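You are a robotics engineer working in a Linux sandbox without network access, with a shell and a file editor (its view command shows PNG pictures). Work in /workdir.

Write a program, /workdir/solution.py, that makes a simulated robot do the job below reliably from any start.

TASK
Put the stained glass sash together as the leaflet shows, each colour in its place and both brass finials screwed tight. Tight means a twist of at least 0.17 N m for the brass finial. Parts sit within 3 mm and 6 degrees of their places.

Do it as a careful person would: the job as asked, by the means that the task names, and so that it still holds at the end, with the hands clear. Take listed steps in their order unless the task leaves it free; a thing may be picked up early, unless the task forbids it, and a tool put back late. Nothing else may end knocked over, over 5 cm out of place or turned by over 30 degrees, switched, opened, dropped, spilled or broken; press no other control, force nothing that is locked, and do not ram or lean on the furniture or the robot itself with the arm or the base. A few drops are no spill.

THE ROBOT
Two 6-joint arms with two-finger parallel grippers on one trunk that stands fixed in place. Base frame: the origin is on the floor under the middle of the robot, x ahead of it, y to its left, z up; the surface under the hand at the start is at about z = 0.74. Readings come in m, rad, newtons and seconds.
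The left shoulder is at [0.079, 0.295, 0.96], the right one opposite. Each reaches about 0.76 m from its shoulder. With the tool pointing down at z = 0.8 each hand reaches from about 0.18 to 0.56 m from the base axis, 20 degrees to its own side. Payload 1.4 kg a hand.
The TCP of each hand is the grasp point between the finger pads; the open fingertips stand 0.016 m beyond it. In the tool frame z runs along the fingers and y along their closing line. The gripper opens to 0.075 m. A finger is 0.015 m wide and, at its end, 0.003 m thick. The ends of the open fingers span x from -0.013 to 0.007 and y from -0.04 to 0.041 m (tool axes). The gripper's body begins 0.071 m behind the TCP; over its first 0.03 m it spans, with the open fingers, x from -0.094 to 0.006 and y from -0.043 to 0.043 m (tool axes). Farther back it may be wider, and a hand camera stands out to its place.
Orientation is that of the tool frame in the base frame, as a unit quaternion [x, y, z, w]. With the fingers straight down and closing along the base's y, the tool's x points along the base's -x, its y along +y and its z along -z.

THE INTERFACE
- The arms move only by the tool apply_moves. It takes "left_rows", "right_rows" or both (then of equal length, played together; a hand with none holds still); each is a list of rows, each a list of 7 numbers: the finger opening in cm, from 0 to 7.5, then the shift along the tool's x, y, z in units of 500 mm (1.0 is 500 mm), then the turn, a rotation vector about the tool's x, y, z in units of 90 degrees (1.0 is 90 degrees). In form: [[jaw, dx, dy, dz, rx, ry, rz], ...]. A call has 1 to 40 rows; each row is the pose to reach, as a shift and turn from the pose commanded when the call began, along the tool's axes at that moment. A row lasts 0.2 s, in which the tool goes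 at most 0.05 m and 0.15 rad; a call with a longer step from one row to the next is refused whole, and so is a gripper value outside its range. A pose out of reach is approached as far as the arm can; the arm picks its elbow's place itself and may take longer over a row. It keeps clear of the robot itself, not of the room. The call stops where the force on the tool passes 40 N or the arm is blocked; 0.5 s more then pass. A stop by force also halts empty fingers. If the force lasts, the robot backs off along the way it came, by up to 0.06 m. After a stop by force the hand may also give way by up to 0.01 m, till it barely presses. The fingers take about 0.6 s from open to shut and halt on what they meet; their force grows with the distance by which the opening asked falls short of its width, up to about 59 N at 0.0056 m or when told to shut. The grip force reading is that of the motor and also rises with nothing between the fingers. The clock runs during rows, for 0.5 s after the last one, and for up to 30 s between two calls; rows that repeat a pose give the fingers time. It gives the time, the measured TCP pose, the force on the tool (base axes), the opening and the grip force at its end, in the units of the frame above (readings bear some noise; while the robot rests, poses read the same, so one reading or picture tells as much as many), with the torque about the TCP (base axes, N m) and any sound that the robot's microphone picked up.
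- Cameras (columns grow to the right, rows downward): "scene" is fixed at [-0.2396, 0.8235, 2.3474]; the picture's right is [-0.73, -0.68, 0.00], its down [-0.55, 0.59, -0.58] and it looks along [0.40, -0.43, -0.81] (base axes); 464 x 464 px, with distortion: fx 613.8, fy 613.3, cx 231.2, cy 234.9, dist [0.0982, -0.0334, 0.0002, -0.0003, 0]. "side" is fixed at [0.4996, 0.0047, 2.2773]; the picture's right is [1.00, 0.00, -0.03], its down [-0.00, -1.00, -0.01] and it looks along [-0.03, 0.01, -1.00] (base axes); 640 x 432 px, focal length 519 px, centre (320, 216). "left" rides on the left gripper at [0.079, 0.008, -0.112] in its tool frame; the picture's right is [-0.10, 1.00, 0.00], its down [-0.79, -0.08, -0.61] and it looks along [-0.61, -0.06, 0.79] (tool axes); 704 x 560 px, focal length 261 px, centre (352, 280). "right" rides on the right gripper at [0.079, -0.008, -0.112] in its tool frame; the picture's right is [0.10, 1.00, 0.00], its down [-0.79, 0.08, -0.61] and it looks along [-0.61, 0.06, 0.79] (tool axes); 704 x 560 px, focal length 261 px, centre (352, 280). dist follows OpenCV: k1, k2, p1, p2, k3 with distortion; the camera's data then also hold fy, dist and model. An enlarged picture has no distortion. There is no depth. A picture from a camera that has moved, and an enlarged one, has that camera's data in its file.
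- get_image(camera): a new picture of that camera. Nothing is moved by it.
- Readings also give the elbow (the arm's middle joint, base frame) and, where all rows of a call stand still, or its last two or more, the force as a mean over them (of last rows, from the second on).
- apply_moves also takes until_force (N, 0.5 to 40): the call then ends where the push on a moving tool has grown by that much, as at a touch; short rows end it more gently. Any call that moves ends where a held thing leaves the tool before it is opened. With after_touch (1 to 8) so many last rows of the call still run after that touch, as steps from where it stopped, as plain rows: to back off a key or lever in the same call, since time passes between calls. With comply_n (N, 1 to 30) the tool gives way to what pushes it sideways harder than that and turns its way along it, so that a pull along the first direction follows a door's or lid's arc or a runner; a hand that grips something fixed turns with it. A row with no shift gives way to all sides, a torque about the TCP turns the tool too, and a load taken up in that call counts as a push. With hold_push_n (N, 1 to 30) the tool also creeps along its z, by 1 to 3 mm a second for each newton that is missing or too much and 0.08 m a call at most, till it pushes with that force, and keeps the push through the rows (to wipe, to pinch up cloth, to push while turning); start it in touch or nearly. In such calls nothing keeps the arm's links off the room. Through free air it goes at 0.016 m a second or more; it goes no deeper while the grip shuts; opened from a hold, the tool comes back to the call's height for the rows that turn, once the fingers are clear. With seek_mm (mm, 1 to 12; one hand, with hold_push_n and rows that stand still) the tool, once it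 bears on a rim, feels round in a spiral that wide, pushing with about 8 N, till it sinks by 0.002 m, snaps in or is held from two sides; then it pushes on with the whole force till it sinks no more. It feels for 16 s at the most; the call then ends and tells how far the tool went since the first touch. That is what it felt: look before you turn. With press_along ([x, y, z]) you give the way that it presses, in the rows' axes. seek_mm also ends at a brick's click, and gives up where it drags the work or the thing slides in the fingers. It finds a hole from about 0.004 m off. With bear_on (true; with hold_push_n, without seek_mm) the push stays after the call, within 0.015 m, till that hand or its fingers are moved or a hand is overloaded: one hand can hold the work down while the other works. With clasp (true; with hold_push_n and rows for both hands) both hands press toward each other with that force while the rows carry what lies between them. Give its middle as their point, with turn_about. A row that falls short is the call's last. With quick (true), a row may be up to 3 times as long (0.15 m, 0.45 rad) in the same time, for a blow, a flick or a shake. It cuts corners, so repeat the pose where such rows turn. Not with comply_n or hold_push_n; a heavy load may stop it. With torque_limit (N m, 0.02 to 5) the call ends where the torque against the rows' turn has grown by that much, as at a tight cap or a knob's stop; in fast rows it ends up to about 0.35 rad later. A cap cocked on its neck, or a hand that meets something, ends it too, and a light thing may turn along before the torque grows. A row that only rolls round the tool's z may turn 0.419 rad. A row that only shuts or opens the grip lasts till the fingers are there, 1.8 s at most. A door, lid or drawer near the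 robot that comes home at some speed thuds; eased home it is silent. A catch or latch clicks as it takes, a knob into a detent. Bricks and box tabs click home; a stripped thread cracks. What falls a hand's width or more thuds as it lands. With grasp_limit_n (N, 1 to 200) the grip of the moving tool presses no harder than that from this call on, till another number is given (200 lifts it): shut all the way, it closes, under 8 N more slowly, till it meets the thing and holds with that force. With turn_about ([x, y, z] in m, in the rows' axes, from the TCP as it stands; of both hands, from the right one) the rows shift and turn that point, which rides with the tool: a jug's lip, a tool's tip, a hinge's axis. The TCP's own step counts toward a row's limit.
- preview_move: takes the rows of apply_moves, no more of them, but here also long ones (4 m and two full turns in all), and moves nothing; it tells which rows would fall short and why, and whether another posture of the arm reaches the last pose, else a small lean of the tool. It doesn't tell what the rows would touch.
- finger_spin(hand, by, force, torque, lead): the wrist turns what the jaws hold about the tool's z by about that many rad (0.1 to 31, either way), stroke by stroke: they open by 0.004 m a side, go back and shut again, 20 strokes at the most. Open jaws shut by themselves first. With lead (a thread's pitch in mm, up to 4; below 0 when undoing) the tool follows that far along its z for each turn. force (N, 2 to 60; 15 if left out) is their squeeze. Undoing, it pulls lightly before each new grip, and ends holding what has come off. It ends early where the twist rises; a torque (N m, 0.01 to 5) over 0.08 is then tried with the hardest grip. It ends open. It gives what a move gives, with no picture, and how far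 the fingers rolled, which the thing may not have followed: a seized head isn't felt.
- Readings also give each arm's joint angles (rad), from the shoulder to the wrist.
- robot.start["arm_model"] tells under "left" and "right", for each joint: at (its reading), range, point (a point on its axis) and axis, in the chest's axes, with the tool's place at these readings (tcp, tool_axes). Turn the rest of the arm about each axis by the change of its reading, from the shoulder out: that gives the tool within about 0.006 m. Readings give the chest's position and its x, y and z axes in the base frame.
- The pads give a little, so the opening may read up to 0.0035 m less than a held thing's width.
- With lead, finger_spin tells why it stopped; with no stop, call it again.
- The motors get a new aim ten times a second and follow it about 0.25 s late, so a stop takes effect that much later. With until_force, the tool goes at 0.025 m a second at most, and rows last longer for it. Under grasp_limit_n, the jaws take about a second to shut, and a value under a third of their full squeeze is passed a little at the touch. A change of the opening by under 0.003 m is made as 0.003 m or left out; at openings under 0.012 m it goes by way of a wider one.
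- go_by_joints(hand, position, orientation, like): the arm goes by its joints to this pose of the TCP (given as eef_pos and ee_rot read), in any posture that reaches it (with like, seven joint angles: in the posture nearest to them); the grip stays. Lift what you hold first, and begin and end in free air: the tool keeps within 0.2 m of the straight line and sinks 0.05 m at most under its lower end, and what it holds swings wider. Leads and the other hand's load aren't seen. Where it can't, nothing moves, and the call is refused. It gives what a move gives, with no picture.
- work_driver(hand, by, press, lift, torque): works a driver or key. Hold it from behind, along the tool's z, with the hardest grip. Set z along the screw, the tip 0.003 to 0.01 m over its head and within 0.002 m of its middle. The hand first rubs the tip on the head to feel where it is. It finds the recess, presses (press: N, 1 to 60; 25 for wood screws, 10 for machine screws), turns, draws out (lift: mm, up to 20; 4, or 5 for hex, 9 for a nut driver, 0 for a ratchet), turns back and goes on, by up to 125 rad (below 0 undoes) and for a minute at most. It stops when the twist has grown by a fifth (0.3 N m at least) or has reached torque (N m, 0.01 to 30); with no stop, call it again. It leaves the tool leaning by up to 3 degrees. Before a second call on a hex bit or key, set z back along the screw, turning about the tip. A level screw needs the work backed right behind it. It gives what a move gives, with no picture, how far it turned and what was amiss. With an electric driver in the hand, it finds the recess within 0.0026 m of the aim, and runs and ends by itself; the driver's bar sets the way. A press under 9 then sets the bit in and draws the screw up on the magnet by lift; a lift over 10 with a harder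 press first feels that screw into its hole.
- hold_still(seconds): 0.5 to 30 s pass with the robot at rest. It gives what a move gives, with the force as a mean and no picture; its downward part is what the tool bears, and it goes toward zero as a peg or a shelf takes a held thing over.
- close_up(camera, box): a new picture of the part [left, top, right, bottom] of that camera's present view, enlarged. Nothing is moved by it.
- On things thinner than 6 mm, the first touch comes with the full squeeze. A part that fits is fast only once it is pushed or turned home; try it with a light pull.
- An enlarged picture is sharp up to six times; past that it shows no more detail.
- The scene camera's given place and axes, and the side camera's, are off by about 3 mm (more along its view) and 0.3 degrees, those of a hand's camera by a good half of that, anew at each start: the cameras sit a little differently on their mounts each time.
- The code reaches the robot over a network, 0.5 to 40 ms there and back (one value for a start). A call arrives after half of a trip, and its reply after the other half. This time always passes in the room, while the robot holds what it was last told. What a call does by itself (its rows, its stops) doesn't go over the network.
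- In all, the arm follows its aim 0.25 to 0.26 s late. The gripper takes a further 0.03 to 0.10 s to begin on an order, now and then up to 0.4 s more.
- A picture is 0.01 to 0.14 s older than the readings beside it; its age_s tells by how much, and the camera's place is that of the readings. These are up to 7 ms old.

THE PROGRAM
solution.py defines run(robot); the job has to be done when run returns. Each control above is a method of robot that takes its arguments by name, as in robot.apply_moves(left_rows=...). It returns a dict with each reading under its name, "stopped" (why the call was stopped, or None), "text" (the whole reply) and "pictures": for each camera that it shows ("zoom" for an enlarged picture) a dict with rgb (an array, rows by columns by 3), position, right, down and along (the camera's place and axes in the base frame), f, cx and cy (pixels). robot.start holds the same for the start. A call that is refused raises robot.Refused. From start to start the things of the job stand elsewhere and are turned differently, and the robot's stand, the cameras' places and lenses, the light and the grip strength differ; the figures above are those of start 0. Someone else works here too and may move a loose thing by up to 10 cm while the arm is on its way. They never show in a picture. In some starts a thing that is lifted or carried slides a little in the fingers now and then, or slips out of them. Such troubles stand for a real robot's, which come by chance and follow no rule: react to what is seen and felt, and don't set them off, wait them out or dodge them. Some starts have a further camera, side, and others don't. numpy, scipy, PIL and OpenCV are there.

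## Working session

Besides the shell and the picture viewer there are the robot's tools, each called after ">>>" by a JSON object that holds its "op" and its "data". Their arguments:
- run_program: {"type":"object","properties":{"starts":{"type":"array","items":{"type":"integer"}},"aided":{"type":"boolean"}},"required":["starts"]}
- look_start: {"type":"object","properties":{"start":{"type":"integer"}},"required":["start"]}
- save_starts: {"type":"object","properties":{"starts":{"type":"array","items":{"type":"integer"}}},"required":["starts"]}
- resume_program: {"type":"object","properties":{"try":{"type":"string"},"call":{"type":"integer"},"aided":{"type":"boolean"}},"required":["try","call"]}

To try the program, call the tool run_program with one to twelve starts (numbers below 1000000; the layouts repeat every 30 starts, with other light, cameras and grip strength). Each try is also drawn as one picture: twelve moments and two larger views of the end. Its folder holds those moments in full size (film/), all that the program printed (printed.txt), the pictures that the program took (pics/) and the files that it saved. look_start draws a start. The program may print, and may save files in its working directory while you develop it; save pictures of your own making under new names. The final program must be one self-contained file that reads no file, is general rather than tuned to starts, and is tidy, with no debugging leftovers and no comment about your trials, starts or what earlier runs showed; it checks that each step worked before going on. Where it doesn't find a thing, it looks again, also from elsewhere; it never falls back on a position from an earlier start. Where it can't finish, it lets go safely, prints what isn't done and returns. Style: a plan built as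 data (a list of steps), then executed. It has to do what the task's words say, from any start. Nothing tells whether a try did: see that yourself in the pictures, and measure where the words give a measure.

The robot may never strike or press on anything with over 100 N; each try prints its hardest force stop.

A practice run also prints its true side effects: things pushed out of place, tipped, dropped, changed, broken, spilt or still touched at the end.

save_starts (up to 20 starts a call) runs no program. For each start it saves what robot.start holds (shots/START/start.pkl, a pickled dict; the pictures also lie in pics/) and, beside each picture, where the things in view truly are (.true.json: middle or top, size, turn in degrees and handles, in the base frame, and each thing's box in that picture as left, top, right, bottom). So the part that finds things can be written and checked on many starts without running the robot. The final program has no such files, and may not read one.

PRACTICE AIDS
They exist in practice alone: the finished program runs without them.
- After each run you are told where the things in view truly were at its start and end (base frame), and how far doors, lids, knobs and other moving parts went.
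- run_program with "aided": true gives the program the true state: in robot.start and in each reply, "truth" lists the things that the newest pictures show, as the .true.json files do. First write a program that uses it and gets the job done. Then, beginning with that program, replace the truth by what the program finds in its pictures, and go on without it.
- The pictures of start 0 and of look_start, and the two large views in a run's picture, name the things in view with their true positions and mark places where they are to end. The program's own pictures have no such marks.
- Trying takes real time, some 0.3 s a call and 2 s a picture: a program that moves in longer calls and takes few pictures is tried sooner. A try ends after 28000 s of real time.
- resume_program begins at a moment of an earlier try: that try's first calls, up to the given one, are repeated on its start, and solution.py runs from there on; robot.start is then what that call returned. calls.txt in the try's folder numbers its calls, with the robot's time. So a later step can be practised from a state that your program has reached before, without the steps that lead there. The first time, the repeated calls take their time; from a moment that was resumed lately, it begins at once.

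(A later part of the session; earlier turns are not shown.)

```bash
cd /workdir && wc -l src/*.py dev/*.py
```

```text
   155 src/a_geometry.py
   166 src/b_shapes.py
   241 src/c_model.py
   174 src/d_arm.py
   182 src/e_scene.py
   130 src/f_search.py
    89 src/g_grasps.py
   113 src/h_hands.py
   256 src/i_plan.py
    67 src/j_survey.py
   184 src/k_work.py
    27 dev/devlib.py
    32 dev/ex1.py
    13 dev/ex10.py
    51 dev/ex2.py
    35 dev/ex3.py
    45 dev/ex4.py
    32 dev/ex5.py
    26 dev/ex6.py
    38 dev/ex7.py
    43 dev/ex8.py
    50 dev/ex9.py
    57 dev/ex_base.py
    76 dev/geom.py
    61 dev/kin.py
    29 dev/mock.py
    49 dev/models_dev.py
    63 dev/trace.py
    74 dev/vision_dev.py
  2558 total
```

```bash
cd /workdir && cat src/a_geometry.py src/b_shapes.py
```

```text
"""Assembles the stained glass sash.

The program keeps a model of the table top, with the pose of every part, of both hands and of the cameras in one
Kalman filter. Pictures correct the model by fitting the parts' edges; all moves are planned in the model.
"""
import itertools
from collections import namedtuple

import cv2
import numpy as np
from scipy.linalg import block_diag
from scipy.sparse.csgraph import dijkstra
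from scipy.spatial import ConvexHull
from scipy.spatial.distance import cdist
from scipy.spatial.transform import Rotation

# ---------------------------------------------------------------------------------------------------------------------
# Geometry. Lengths are in metres, angles in radians; a pose is a 4 x 4 matrix, a twist a shift and a rotation vector.

MM, DEG = 0.001, np.pi / 180
X, Y, Z = np.eye(3)
TABLE_Z = 0.74


class Trouble(Exception):
    """A step did not work out."""


def unit(v):
    return v / np.maximum(np.linalg.norm(v, axis=-1, keepdims=True), 1e-12)


def skew(v):
    return np.array([[0, -v[2], v[1]], [v[2], 0, -v[0]], [-v[1], v[0], 0]])


def shift(v):
    """The pose (or poses) that only shifts by v."""
    v = np.asarray(v, float)
    T = np.zeros(v.shape[:-1] + (4, 4)) + np.eye(4)
    T[..., :3, 3] = v
    return T


def turn(axis, angle):
    """The pose (or poses) that only turns about a unit axis."""
    angle = np.asarray(angle, float)[..., None, None]
    K = np.pad(skew(axis), (0, 1))
    return np.eye(4) + np.sin(angle) * K + (1 - np.cos(angle)) * (K @ K)


def pose(position, rotation):
    T = shift(position)
    T[:3, :3] = rotation.as_matrix()
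    return T


def inverse(T):
    out = np.zeros_like(T)
    out[..., :3, :3] = np.swapaxes(T[..., :3, :3], -1, -2)
    out[..., :3, 3] = -np.einsum("...ji,...j->...i", T[..., :3, :3], T[..., :3, 3])
    out[..., 3, 3] = 1
    return out


def apply(T, points):
    """Points (n x 3) carried by a pose, or by each of many poses."""
    return np.asarray(points, float) @ np.swapaxes(T[..., :3, :3], -1, -2) + T[..., None, :3, 3]


def as_pose(twist):
    return pose(twist[:3], Rotation.from_rotvec(twist[3:]))


def as_twist(T):
    return np.r_[T[:3, 3], Rotation.from_matrix(T[:3, :3]).as_rotvec()]


def adjoint(T):
    """Carries a twist from the axes of T to the outer axes."""
    R = T[:3, :3]
    return np.block([[R, skew(T[:3, 3]) @ R], [np.zeros((3, 3)), R]])


def between(A, B, count):
    """Poses on the straight way from A (left out) to B."""
    step = as_twist(inverse(A) @ B)
    return np.array([A @ as_pose(step * (k + 1) / count) for k in range(count)])


def grid(*axes):
    return np.array(list(itertools.product(*axes)), float)


# ---------------------------------------------------------------------------------------------------------------------
# Kinematics of the arms, for one set of joint angles or for many at once.

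SIDE = {"left": 1.0, "right": -1.0}
JOINT_LOW = np.array([-2.583, -1.536, 0.035, -1.536, 0.035, -2.059])
JOINT_HIGH = np.array([3.019, 2.059, 3.054, 1.536, 3.107, 2.059])
JOINT_ZERO = np.array([0, 0, 0, 0, np.pi / 2, 0])
LINKS = np.array([[0.02, 0, 0], [0, 0, 0.264], [-0.06, 0, 0.245], [0, 0, 0.074], [0, 0, 0], [0.044, 0, 0.1663]])
ARM_MASSES = [(1, LINKS[1] / 2, 1.2), (2, LINKS[2] / 2, 1.0), (3, LINKS[3] / 2, 0.85), (5, [0, 0, 0.066], 0.6)]


def arm_base(hand):
    return np.array([0.06, 0.3 * SIDE[hand], 0.96])


def joint_axes(hand):
    return np.array([-SIDE[hand] * Z, Y, Y, Y, -SIDE[hand] * X, -SIDE[hand] * Z])


def chain(hand, q):
    """The poses of the six links, each at its joint, and last that of the tool."""
    T, poses = shift(arm_base(hand)), []
    for j, axis in enumerate(joint_axes(hand)):
        poses.append(T @ turn(axis, q[..., j] - JOINT_ZERO[j]))
        T = poses[-1] @ shift(LINKS[j])
    return np.stack(poses + [T], axis=-3)


def joint_twists(hand, links):
    """The twist that a turn of each joint gives the tool (6 x 6, in base axes about the base's origin)."""
    axes = np.einsum("jab,jb->ja", links[:6, :3, :3], joint_axes(hand))
    return np.vstack([np.cross(links[:6, :3, 3], axes).T, axes.T])


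def joints_for(hand, T):
    """The joint angles, elbow up, that put the tool at T; NaN where T is too far away."""
    side, R = SIDE[hand], T[..., :3, :3]
    wrist = T[..., :3, 3] - R @ LINKS[5] - arm_base(hand)
    heading = np.arctan2(wrist[..., 1], wrist[..., 0])
    R = turn(Z, -heading)[..., :3, :3] @ R
    pitch = np.arctan2(R[..., 0, 2], R[..., 2, 2]) % (2 * np.pi)
    lean = np.arcsin(np.clip(R[..., 1, 2], -1, 1))
    roll = np.arctan2(R[..., 1, 0], R[..., 1, 1])
    out = np.hypot(wrist[..., 0], wrist[..., 1]) - LINKS[0, 0] - LINKS[3, 2] * np.sin(pitch)
    up = wrist[..., 2] - LINKS[3, 2] * np.cos(pitch)
    upper, fore = np.linalg.norm(LINKS[1:3], axis=1)
    cos = (out ** 2 + up ** 2 - upper ** 2 - fore ** 2) / (2 * upper * fore)
    bend = np.arccos(np.where(np.abs(cos) <= 1, cos, np.nan))
    shoulder = np.arctan2(out, up) - np.arctan2(fore * np.sin(bend), upper + fore * cos)
    elbow = bend + np.arctan2(-LINKS[2, 0], LINKS[2, 2])
    return np.stack([-side * heading, shoulder, elbow, pitch - shoulder - elbow, np.pi / 2 + side * lean, -side * roll], -1)


def gravity_load(hand, links, masses):
    """The torque at each joint from masses, each given as link, centre and kg."""
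    axes = np.einsum("...jab,jb->...ja", links[..., :6, :3, :3], joint_axes(hand))
    load = np.zeros(axes.shape[:-1])
    for k, centre, mass in masses:
        lever = apply(links[..., k, :, :], [centre]) - links[..., :6, :3, 3]
        load += (np.arange(6) <= k) * np.sum(axes * np.cross(lever, -9.81 * mass * Z), axis=-1)
    return load


# ---------------------------------------------------------------------------------------------------------------------
# The shapes of the parts. Their sizes are given in mm; each stands on its own origin, with its length along x.

TABLE, WOOD, BRASS, RED, GREEN, BLUE, YELLOW, PAPER, STEEL, HOLE, UNKNOWN = range(11)
COLOURS = np.array([[85, 115, 138], [155, 100, 58], [170, 130, 40], [170, 30, 30], [20, 125, 60], [30, 60, 160],
                    [205, 145, 15], [205, 195, 182], [140, 140, 140], [35, 22, 12], [0, 0, 0]], float)
GLASS = {"red": RED, "green": GREEN, "blue": BLUE, "yellow": YELLOW}
RAIL_TOP, STILE_TOP, STUD_TOP, STUD_X, MORTISE_X, BAY_X, RACK_PITCH = 26, 163, 195, 136, 43.7, 87.4, 60


class Solids:
    """A union of convex solids, each given by its corners."""

    def __init__(self, clouds):
        self.hulls = [ConvexHull(cloud) for cloud in clouds]
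        planes = [np.unique(np.round(hull.equations, 7) + 0.0, axis=0) for hull in self.hulls]
        self.planes, self.firsts = np.vstack(planes), np.cumsum([0] + [len(p) for p in planes[:-1]])

    def distance(self, points):
        """How far each point lies outside, at least; below zero it lies inside."""
        heights = points @ self.planes[:, :3].T + self.planes[:, 3]
        return np.maximum.reduceat(heights, self.firsts, axis=1).min(axis=1)

    def hits(self, origin, rays):
        """Where each ray first enters, as a multiple of the ray; infinite where it misses."""
        slope = rays @ self.planes[:, :3].T
        t = -(self.planes[:, :3] @ origin + self.planes[:, 3]) / np.where(np.abs(slope) < 1e-12, 1e-12, slope)
        enter = np.maximum.reduceat(np.where(slope <= -1e-12, t, -np.inf), self.firsts, axis=1)
        leave = np.minimum.reduceat(np.where(slope > -1e-12, t, np.inf), self.firsts, axis=1)
        return np.where((enter < leave) & (leave > 0), enter, np.inf).min(axis=1)

    def edges(self):
        """Each edge as its two ends, the normals of its two faces and the number of its solid."""
        for k, hull in enumerate(self.hulls):
            for face, (corners, beside) in enumerate(zip(hull.simplices, hull.neighbors)):
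                for opposite, other in enumerate(beside):
                    n1, n2 = hull.equations[[face, other], :3]
                    if other > face and n1 @ n2 < 0.99999:
                        yield (*hull.points[np.delete(corners, opposite)], n1, n2, k)


def along(a, b, spacing):
    count = max(1, int(np.linalg.norm(b - a) / spacing))
    return a + (np.arange(count)[:, None] + 0.5) / count * (b - a)


class Shape(Solids):
    """A part: its solids, a rough hull to keep clear of, and points along the edges that can show in a picture."""

    def __init__(self, material, solids, steel=(), holes=(), doubt=0.08, spacing=1.5):
        clouds = [np.asarray(cloud) * MM for cloud in (*solids, *steel)]
        super().__init__(clouds)
        self.material, self.doubt, self.spacing = material, doubt * MM, spacing * MM
        self.rough = Solids([cloud if len(cloud) <= 8 else bounding_box(cloud) for cloud in clouds])
        self.box = bounding_box(np.vstack(clouds))
        self.centre, self.radius = self.box.mean(axis=0), np.linalg.norm(np.ptp(self.box, axis=0)) / 2
        inner = np.random.default_rng(0).uniform(self.box[0], self.box[-1], (4000, 3))
        self.inner = inner[self.distance(inner) < 0][:int(30 + 400 * self.radius)]
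        self.skin = np.vstack([[a, *along(a, b, 8 * MM), b] for a, b, *_ in self.rough.edges()])
        self.skin = self.skin[np.unique(np.round(self.skin / (3 * MM)), axis=0, return_index=True)[1]]
        edges = [(a, b, n1, n2, material if k < len(solids) else STEEL) for a, b, n1, n2, k in self.edges()]
        for rim in holes:
            edges += [(a, b, Z, np.cross(Z, unit(b - a)), HOLE) for a, b in zip(rim * MM, np.roll(rim, -1, axis=0) * MM)]
        rows = np.array([[*point, *unit(b - a), *n1, *n2, kind, number] for number, (a, b, n1, n2, kind) in enumerate(edges)
                         for point in along(a, b, self.spacing)])
        rows = rows[(rows[:, 12] == HOLE) | self.is_crease(rows[:, :3], rows[:, 3:6], rows[:, 6:9])]
        self.points, self.tangents, self.normals1, self.normals2 = (rows[:, i:i + 3] for i in (0, 3, 6, 9))
        self.materials, self.edge_numbers = rows[:, 12:].astype(int).T
        self.rounded = np.sum(self.normals1 * self.normals2, axis=1) > 0.85

    def is_crease(self, points, tangents, normals):
        """Tells the true edges from those that lie inside the part, or flat in one of its faces."""
        across = np.cross(tangents, normals)
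        inside = sum(self.distance(points + 0.2 * MM * (np.cos(a) * normals + np.sin(a) * across)) < 0
                     for a in (np.arange(32) + 0.5) * np.pi / 16)
        return (inside != 16) & (inside < 29)


def bounding_box(points):
    return grid(*zip(points.min(axis=0), points.max(axis=0)))


def span(width, middle=0.0):
    return middle - width / 2, middle + width / 2


def lathe(profile, x=0.0, sides=16):
    return np.array([[x + r * np.cos(a), r * np.sin(a), z] for r, z in profile for a in np.arange(sides) * 2 * np.pi / sides])


def prism(xs, section):
    return np.array([[x, y, z] for x in xs for y, z in section])


def slab(length, width, height, radius):
    """A board with rounded edges."""
    ball = lathe([(radius * np.cos(a), radius * np.sin(a)) for a in np.arange(-90, 91, 30) * DEG], sides=8)
    return np.vstack([ball + c for c in grid(span(length - 2 * radius), span(width - 2 * radius), (radius, height - radius))])


def cheeks(xs, foot, top):
    """The two walls of a groove for the glass, with its wider mouth at the top."""
    return [prism(xs, [(s * 2.5, foot), (s * 12, foot), (s * 12, top), (s * 4.5, top), (s * 2.5, top - 3.3)]) for s in (-1, 1)]


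def make_shapes():
    frame = [slab(326, 70, 8, 3.5), grid(span(306), span(40), (8, RAIL_TOP))]
    upright = [grid(span(10), span(16), (0, 17)), grid(span(10), span(24), (17, 154)),
               lathe([(4.3, 154), (4.3, 159), (1.6, 164)])]
    cross_bar = [grid(span(65.7), span(6.7), (3.3, 10.7)), grid(span(76), span(4), span(7.2, 7))]
    rack = [slab(90, 170, 6, 2.9)]
    for s in (-1, 1):
        frame += [grid((s * 126.1, s * 148), span(24), (RAIL_TOP, STILE_TOP)), *cheeks((s * 121.1, s * 126.1), RAIL_TOP, STILE_TOP)]
        upright += cheeks((s * 5, s * 10), 17, 154)
        cross_bar.append(prism(span(65.7), [(s * y, z) for y, z in ((10, 0), (10, 14), (4.7, 14), (3.35, 10.7), (3.35, 3.3), (4.7, 0))]))
        rack += [grid(span(89.6), span(7.1, k * RACK_PITCH + s * 6.35), (6, 19.5)) for k in (-1, 0, 1)]
    studs = [lathe([(3, STILE_TOP), (3, STUD_TOP - 1), (2, STUD_TOP)], s * STUD_X, 12) for s in (-1, 1)]
    mortises = [grid(span(10.4, s * MORTISE_X), span(16.5), [RAIL_TOP])[[0, 2, 3, 1]] for s in (-1, 1)]
    bores = [lathe([(r, 20)], s * x) for s in (-1, 1) for r, x in ((3.5, STUD_X), (4.5, MORTISE_X))]
    finial = [lathe([(12.5, 0), (12.5, 14.4)], sides=24), lathe([(12.4, 14.4), (9.7, 20.8), (3.75, 25.6)], sides=24),
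              lathe([(3.75, 25.6), (1, 32)], sides=12)]
    leaflet = [prism(span(420), [(0, 0), (3, 0), (148, 274), (151, 274)]), grid(span(420), (0, 200), (0, 2))]
    return {"frame": Shape(WOOD, frame, studs, mortises), "upright": Shape(WOOD, upright), "cross bar": Shape(WOOD, cross_bar),
            "head rail": Shape(WOOD, [grid(span(306), span(30), (0, 20))], holes=bores),
            "finial": Shape(BRASS, finial, doubt=0.2), "rack": Shape(WOOD, rack, spacing=3),
            "block": Shape(WOOD, [grid(span(60), span(130), (0, 23))], doubt=0.3, spacing=3),
            "leaflet": Shape(PAPER, leaflet, doubt=2, spacing=10),
            **{name + " pane": Shape(glass, [grid(span(76), span(4), (0, 64))]) for name, glass in GLASS.items()}}


SHAPES = make_shapes()

# The robot as balls (x, y, z, radius). A finger is a wedge: straight on the camera's side, slanted on the other.
FINGER_Z = [-58, -51, -46, -37, -21, 0, 16]
FINGER_BACK, FINGER_THICKNESS, FINGER_FRONT = [-97, -97, -80, -60, -40, -19, -5], [38, 36, 32, 26, 18, 10, 3], 8


def finger_balls():
    balls = []
    for z in (14.5, 11, 7, 2, -4, -12, -21, -31, -42):
        radius, back = np.interp(z, FINGER_Z, FINGER_THICKNESS) / 2, np.interp(z, FINGER_Z, FINGER_BACK)
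        xs = np.linspace(back + 1.3 * radius, FINGER_FRONT - radius, int((FINGER_FRONT - back) / radius / 1.3))
        balls += [[x, radius, z, radius] for x in xs]
    for z in np.arange(10, -52, -5):
        balls += [[np.interp(z, FINGER_Z, FINGER_BACK) + 2, 1.5, z, 1.5], [FINGER_FRONT - 1.5, 1.5, z, 1.5]]
    return np.array(balls + [[x, y, -58, 9] for x in np.linspace(-92, 0, 7) for y in (9, 29)]) * MM


FINGER_BALLS = finger_balls()
HAND_BALLS = np.vstack([grid(np.linspace(-88, -3, 5), (-31, -10, 10, 31), [-75], [16]), grid([-44], [0], (-110, -140), [36]),
                        [[-80, 0, -100, 20]]]) * MM
CAMERA_BALLS = np.vstack([grid(np.arange(-5, 70, 14), [0], [-122], [9]), [[88, 0, -122, 25]]]) * MM
ARM_BALLS = [(1, LINKS[1], 5, 0.05), (2, LINKS[2], 7, 0.042), (3, LINKS[3], 2, 0.04)]


def hand_balls(opening):
    finger = FINGER_BALLS + [0, opening / 2, 0, 0]
    return np.vstack([finger, finger * [1, -1, 1, 1], HAND_BALLS, CAMERA_BALLS])


def arm_balls(links):
    """The centres and radii of the balls that make up an arm without its hand."""
    centres = [apply(links[..., k, :, :], np.linspace(link / count, link, count)) for k, link, count, _ in ARM_BALLS]
    return np.concatenate(centres, axis=-2), np.concatenate([[radius] * count for _, _, count, radius in ARM_BALLS])
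```

```bash
cd /workdir && cat src/c_model.py
```

```text
# ---------------------------------------------------------------------------------------------------------------------
# The model: bodies whose poses hang on each other, and the filter that holds the corrections to these poses.

class Filter:
    def __init__(self):
        self.mean, self.covariance = np.zeros(0), np.zeros((0, 0))

    def extend(self, sigma):
        """Adds unknowns with these standard deviations and gives their places."""
        size, more = len(self.mean), len(sigma)
        self.mean, self.covariance = np.pad(self.mean, (0, more)), np.pad(self.covariance, (0, more))
        self.fade(slice(size, size + more), 0, np.diag(np.square(sigma)))
        return slice(size, size + more)

    def fade(self, places, keep, noise):
        """Keeps that share of some unknowns, and adds noise to them."""
        self.mean[places] *= keep
        self.covariance[places] *= keep
        self.covariance[:, places] *= keep
        self.covariance[places, places] += noise


def doubt(shifts, turns):
    """The standard deviations of a twist, from mm and degrees."""
    return np.r_[np.broadcast_to(shifts, 3) * MM, np.broadcast_to(turns, 3) * DEG]


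class Body:
    """A part or a camera. Its pose is held relative to what carries it: the table (None), another body or a hand."""

    def __init__(self, filter_, kind, carrier, local, sigma):
        self.filter, self.kind, self.shape = filter_, kind, SHAPES.get(kind)
        self.carrier, self.local, self.places = carrier, local, filter_.extend(sigma)

    def __str__(self):
        return self.kind

    def relative(self):
        return self.local @ as_pose(self.filter.mean[self.places])

    def pose(self):
        return self.carrier.pose() @ self.relative() if self.carrier else self.relative()

    def centre(self):
        return apply(self.pose(), [self.shape.centre])[0]

    def jacobian(self):
        """The twist of the body for a change of each unknown."""
        J = self.carrier.jacobian() if self.carrier else np.zeros((6, len(self.filter.mean)))
        J[:, self.places] += adjoint(self.pose())
        return J

    def put(self, carrier, local, sigma):
        """Starts afresh from a new pose."""
        self.carrier, self.local = carrier, local
        self.filter.fade(self.places, 0, np.diag(np.square(sigma)))

    def loosen(self, sigma, pivot=None):
        """Allows that the body has moved, by a twist about its centre or about a pose given in its axes."""
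        self.local, self.filter.mean[self.places] = self.relative(), 0
        spread = adjoint(shift(self.shape.centre) if pivot is None else pivot) * sigma
        self.filter.fade(self.places, 1, spread @ spread.T)

    def rides_on(self, other):
        return self is other or isinstance(self.carrier, Body) and self.carrier.rides_on(other)


def table_doubt(T, slide, yaw):
    """The doubt, in its own axes, of a body that rests on the table."""
    vertical = np.abs(T[2, :3]) > 0.7
    return doubt(np.where(vertical, 0.02, slide), np.where(vertical, yaw, 0.01))


# ---------------------------------------------------------------------------------------------------------------------
# Seeing: the edges of the bodies are looked for near where the model has them, from coarse to fine.

SEEN_WELL, SEEN_AT_ALL, FINEST = 0.24, 0.15, 0.8


class View:
    def __init__(self, picture, camera):
        self.camera, self.f, self.rgb = camera, picture["f"], np.ascontiguousarray(picture["rgb"])
        self.middle, self.size = np.array([picture["cx"], picture["cy"]]) - 0.5, np.array(self.rgb.shape[1::-1])

    def project(self, points):
        """Pixels and depths of points of the room."""
        local = apply(inverse(self.camera.pose()), points)
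        return local[..., :2] / np.maximum(local[..., 2:], 1e-3) * self.f + self.middle, local[..., 2]

    def shows(self, pixels, depths):
        return (depths > 0.03) & np.all((pixels > 4) & (pixels < self.size - 5), axis=-1)

    def rays(self, pixels):
        return np.column_stack([(pixels - self.middle) / self.f, np.ones(len(pixels))]) @ self.camera.pose()[:3, :3].T


class Camera(Body):
    def __init__(self, filter_, name, arm, picture, sigma):
        T = pose(picture["position"], Rotation.from_matrix(np.column_stack([picture[k] for k in ("right", "down", "along")])))
        super().__init__(filter_, name, arm, inverse(chain(name, arm.q)[6]) @ T if arm else T, sigma)
        self.whole, self.table_colour = View(picture, self), None


def ball_hits(origin, rays, balls):
    """Where each ray first meets one of the balls, as a multiple of the ray."""
    centres, length = balls[:, :3] - origin, np.linalg.norm(rays, axis=1, keepdims=True)
    ahead = rays @ centres.T / length
    inside = balls[:, 3] ** 2 - np.sum(centres ** 2, axis=1) + ahead ** 2
    return np.where((inside > 0) & (ahead > 0), ahead - np.sqrt(np.abs(inside)), np.inf).min(axis=1) / length[:, 0]


class Outline:
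    """The edges of one body that one view should show, and the changes of colour found across them."""

    def __init__(self, view, body, scene, plain):
        self.view, self.body = view, body
        shape, T, C = body.shape, body.pose(), view.camera.pose()
        points = apply(T, shape.points)
        pixels, depths = view.project(points)
        sight = shape.points - apply(inverse(T), [C[:3, 3]])
        front1, front2 = (np.sum(normals * sight, axis=1) < 0 for normals in (shape.normals1, shape.normals2))
        chosen = np.flatnonzero(view.shows(pixels, depths) & np.where(shape.rounded, front1 != front2, front1 | front2))
        if len(chosen):
            pitch = shape.spacing * view.f / np.median(depths[chosen])
            chosen = chosen[::max(1, int(4 / pitch), len(chosen) // 900)]
        rays = points[chosen] - C[:3, 3]
        chosen = chosen[scene.cast(view.camera, rays)[0] > 1 - 0.7 * MM / np.linalg.norm(rays, axis=1)]
        tangents = view.project(points[chosen] + 0.1 * MM * shape.tangents[chosen] @ T[:3, :3].T)[0] - pixels[chosen]
        usable = np.linalg.norm(tangents, axis=1) * depths[chosen] / view.f > 0.03 * MM
        normals = unit(tangents) @ [[0, 1], [-1, 0]]
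        before, after = (scene.cast(view.camera, view.rays(pixels[chosen] + s * normals))[1] for s in (-2, 2))
        change = COLOURS[after] - COLOURS[before]
        change -= change.mean(axis=1, keepdims=True)
        signed = (np.linalg.norm(change, axis=1) > 35) & (before != UNKNOWN) & (after != UNKNOWN) & (shape.materials[chosen] < STEEL)
        hole = shape.materials[chosen] == HOLE
        inward = view.project(points[chosen] + 0.1 * MM * shape.normals2[chosen] @ T[:3, :3].T)[0] - pixels[chosen]
        change[hole] = np.sign(np.sum(inward * normals, axis=1))[hole, None] * (COLOURS[HOLE] - COLOURS[WOOD])
        signed |= hole
        usable &= signed | plain
        chosen, self.normals, self.change, self.signed = (a[usable] for a in (chosen, normals, unit(change), signed))
        self.pixels, self.scale = pixels[chosen], view.f / depths[chosen]
        self.edges = np.unique(shape.edge_numbers[chosen], return_inverse=True)[1]
        slope = -np.sum(self.normals * (self.pixels - view.middle), axis=1) / view.f
        push = np.column_stack([self.normals, slope]) * self.scale[:, None] @ C[:3, :3].T @ T[:3, :3]
        self.rows = np.hstack([push, np.cross(shape.points[chosen], push)])
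        self.jacobian = adjoint(inverse(T)) @ (body.jacobian() - view.camera.jacobian())

    def spread(self):
        """By how many pixels the edges may lie off."""
        covariance = self.jacobian @ self.body.filter.covariance @ self.jacobian.T
        return np.sqrt(np.percentile(np.sum(self.rows @ covariance * self.rows, axis=1), 80))

    def probe(self, sigma):
        """Finds the three strongest changes of colour across each edge point."""
        steps = np.arange(-int(2 * sigma) - 4, int(2 * sigma) + 5)
        profile = 0.0
        for aside in (-2, 0, 2):
            at = (self.pixels + aside * self.normals @ [[0, 1], [-1, 0]])[:, None] + steps[:, None] * self.normals[:, None]
            profile += cv2.remap(self.view.rgb, at.astype(np.float32), None, cv2.INTER_LINEAR, None, cv2.BORDER_REPLICATE) / 3
        slope = profile[:, 2:] - profile[:, :-2]
        score = np.where(self.signed[:, None], np.einsum("nsc,nc->ns", slope, self.change), np.linalg.norm(slope, axis=2) / 2)
        a, b, c = score[:, :-2], score[:, 1:-1], score[:, 2:]
        offsets = steps[2:-2] + np.clip((a - c) / np.minimum(a - 2 * b + c, -1e-6) / 2, -0.5, 0.5)
        strengths = np.where((b > a) & (b >= c) & (b > 3), b * b / (b * b + 144), 0)
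        best = np.argsort(-strengths, axis=1)[:, :3]
        self.offsets, self.strengths = np.take_along_axis(offsets, best, 1), np.take_along_axis(strengths, best, 1)
        self.sigma = sigma

    def evidence(self, twist):
        """What the edges near a twist of the body say of it, as information matrix and vector; each edge may be biased."""
        likely = self.strengths * np.exp(-((self.offsets - (self.rows @ twist)[:, None]) / self.sigma) ** 2 / 2)
        total = likely.sum(axis=1)
        offsets, self.weights = np.sum(likely * self.offsets, axis=1) / (total + 1e-9), total / (total + 0.3)
        weights = self.weights / self.sigma ** 2 / 2
        table = np.column_stack([self.rows, offsets])
        sums = np.stack([np.bincount(self.edges, weights * column) for column in table.T], axis=1)
        bias = (self.body.shape.doubt * self.scale.mean()) ** 2 + (0.3 * self.sigma) ** 2
        joint = table.T * weights @ table - sums.T / (np.bincount(self.edges, weights) + 1 / bias) @ sums
        return joint[:6, :6], joint[:6, 6]

    def coverage(self):
        """How well the edges that were found, and all of them, fix each direction; those between colours count the most."""
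        ways = unit(self.rows[:, :3])
        weighted = ways.T * np.where(self.signed, 1, 0.2)
        return np.array([weighted * self.weights @ ways, weighted @ ways])


def support(coverage):
    """The share of the edges that were found, in the direction for which it is least."""
    found, expected = coverage
    floor = (0.01 * np.trace(expected) + 2) * np.eye(3)
    return np.linalg.eigvals(np.linalg.solve(expected + floor, found + floor * np.trace(found) / np.trace(expected))).real.min()


def certainty(supports, body):
    """From 1 on, a body counts as seen. Brass mirrors what is round it, and so shows fewer of its edges."""
    return supports.get(body, 0) / (SEEN_AT_ALL if body.kind == "finial" else SEEN_WELL)


def fit(scene, views, bodies, within=np.inf):
    """Corrects the model by the edges of these bodies in these views; tells for each body in sight how well it fits."""
    state, prior = scene.filter, scene.filter.mean.copy()
    sigmas = {}
    for view, body in itertools.product(views, [body for body in bodies if body.kind != "leaflet"]):
        outline = Outline(view, body, scene, True)
        if len(outline.rows) >= 12:
            sigmas[view, body] = np.clip(min(1.3 * outline.spread(), within * outline.scale.mean()), 2 * FINEST, 30)
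    supports = {}
    while sigmas:
        outlines = [Outline(view, body, scene, sigma < 4) for (view, body), sigma in sigmas.items()]
        outlines = [outline for outline in outlines if len(outline.rows) >= 8]
        for outline in outlines:
            outline.probe(sigmas[outline.view, outline.body])
        last = max(sigmas.values()) <= FINEST
        twists = [np.zeros(6)] * len(outlines)
        start = state.mean.copy()
        for round_ in range(6):
            found = [outline.evidence(twist) for outline, twist in zip(outlines, twists)]
            if last and round_ == 4:
                supports = {body: support(sum(outline.coverage() for outline in outlines if outline.body is body))
                            for body in {outline.body for outline in outlines}}
                found = [pair for pair, outline in zip(found, outlines) if supports[outline.body] > SEEN_AT_ALL]
                outlines = [outline for outline in outlines if supports[outline.body] > SEEN_AT_ALL]
            if not outlines:
                state.mean, gain = prior.copy(), None
                break
            H = np.vstack([outline.jacobian for outline in outlines])
            A, b = block_diag(*[matrix for matrix, _ in found]), np.concatenate([vector for _, vector in found])
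            HP = H @ state.covariance
            gain = np.linalg.solve(np.eye(len(b)) + HP @ H.T @ A, HP).T
            state.mean = prior + gain @ (b - A @ H @ (prior - start))
            twists = (H @ (state.mean - start)).reshape(-1, 6)
        if last:
            if gain is not None:
                covariance = state.covariance - gain @ A @ HP
                state.covariance = (covariance + covariance.T) / 2
            break
        sigmas = {pair: max(FINEST, 0.5 * sigma) for pair, sigma in sigmas.items()}
    return supports
```

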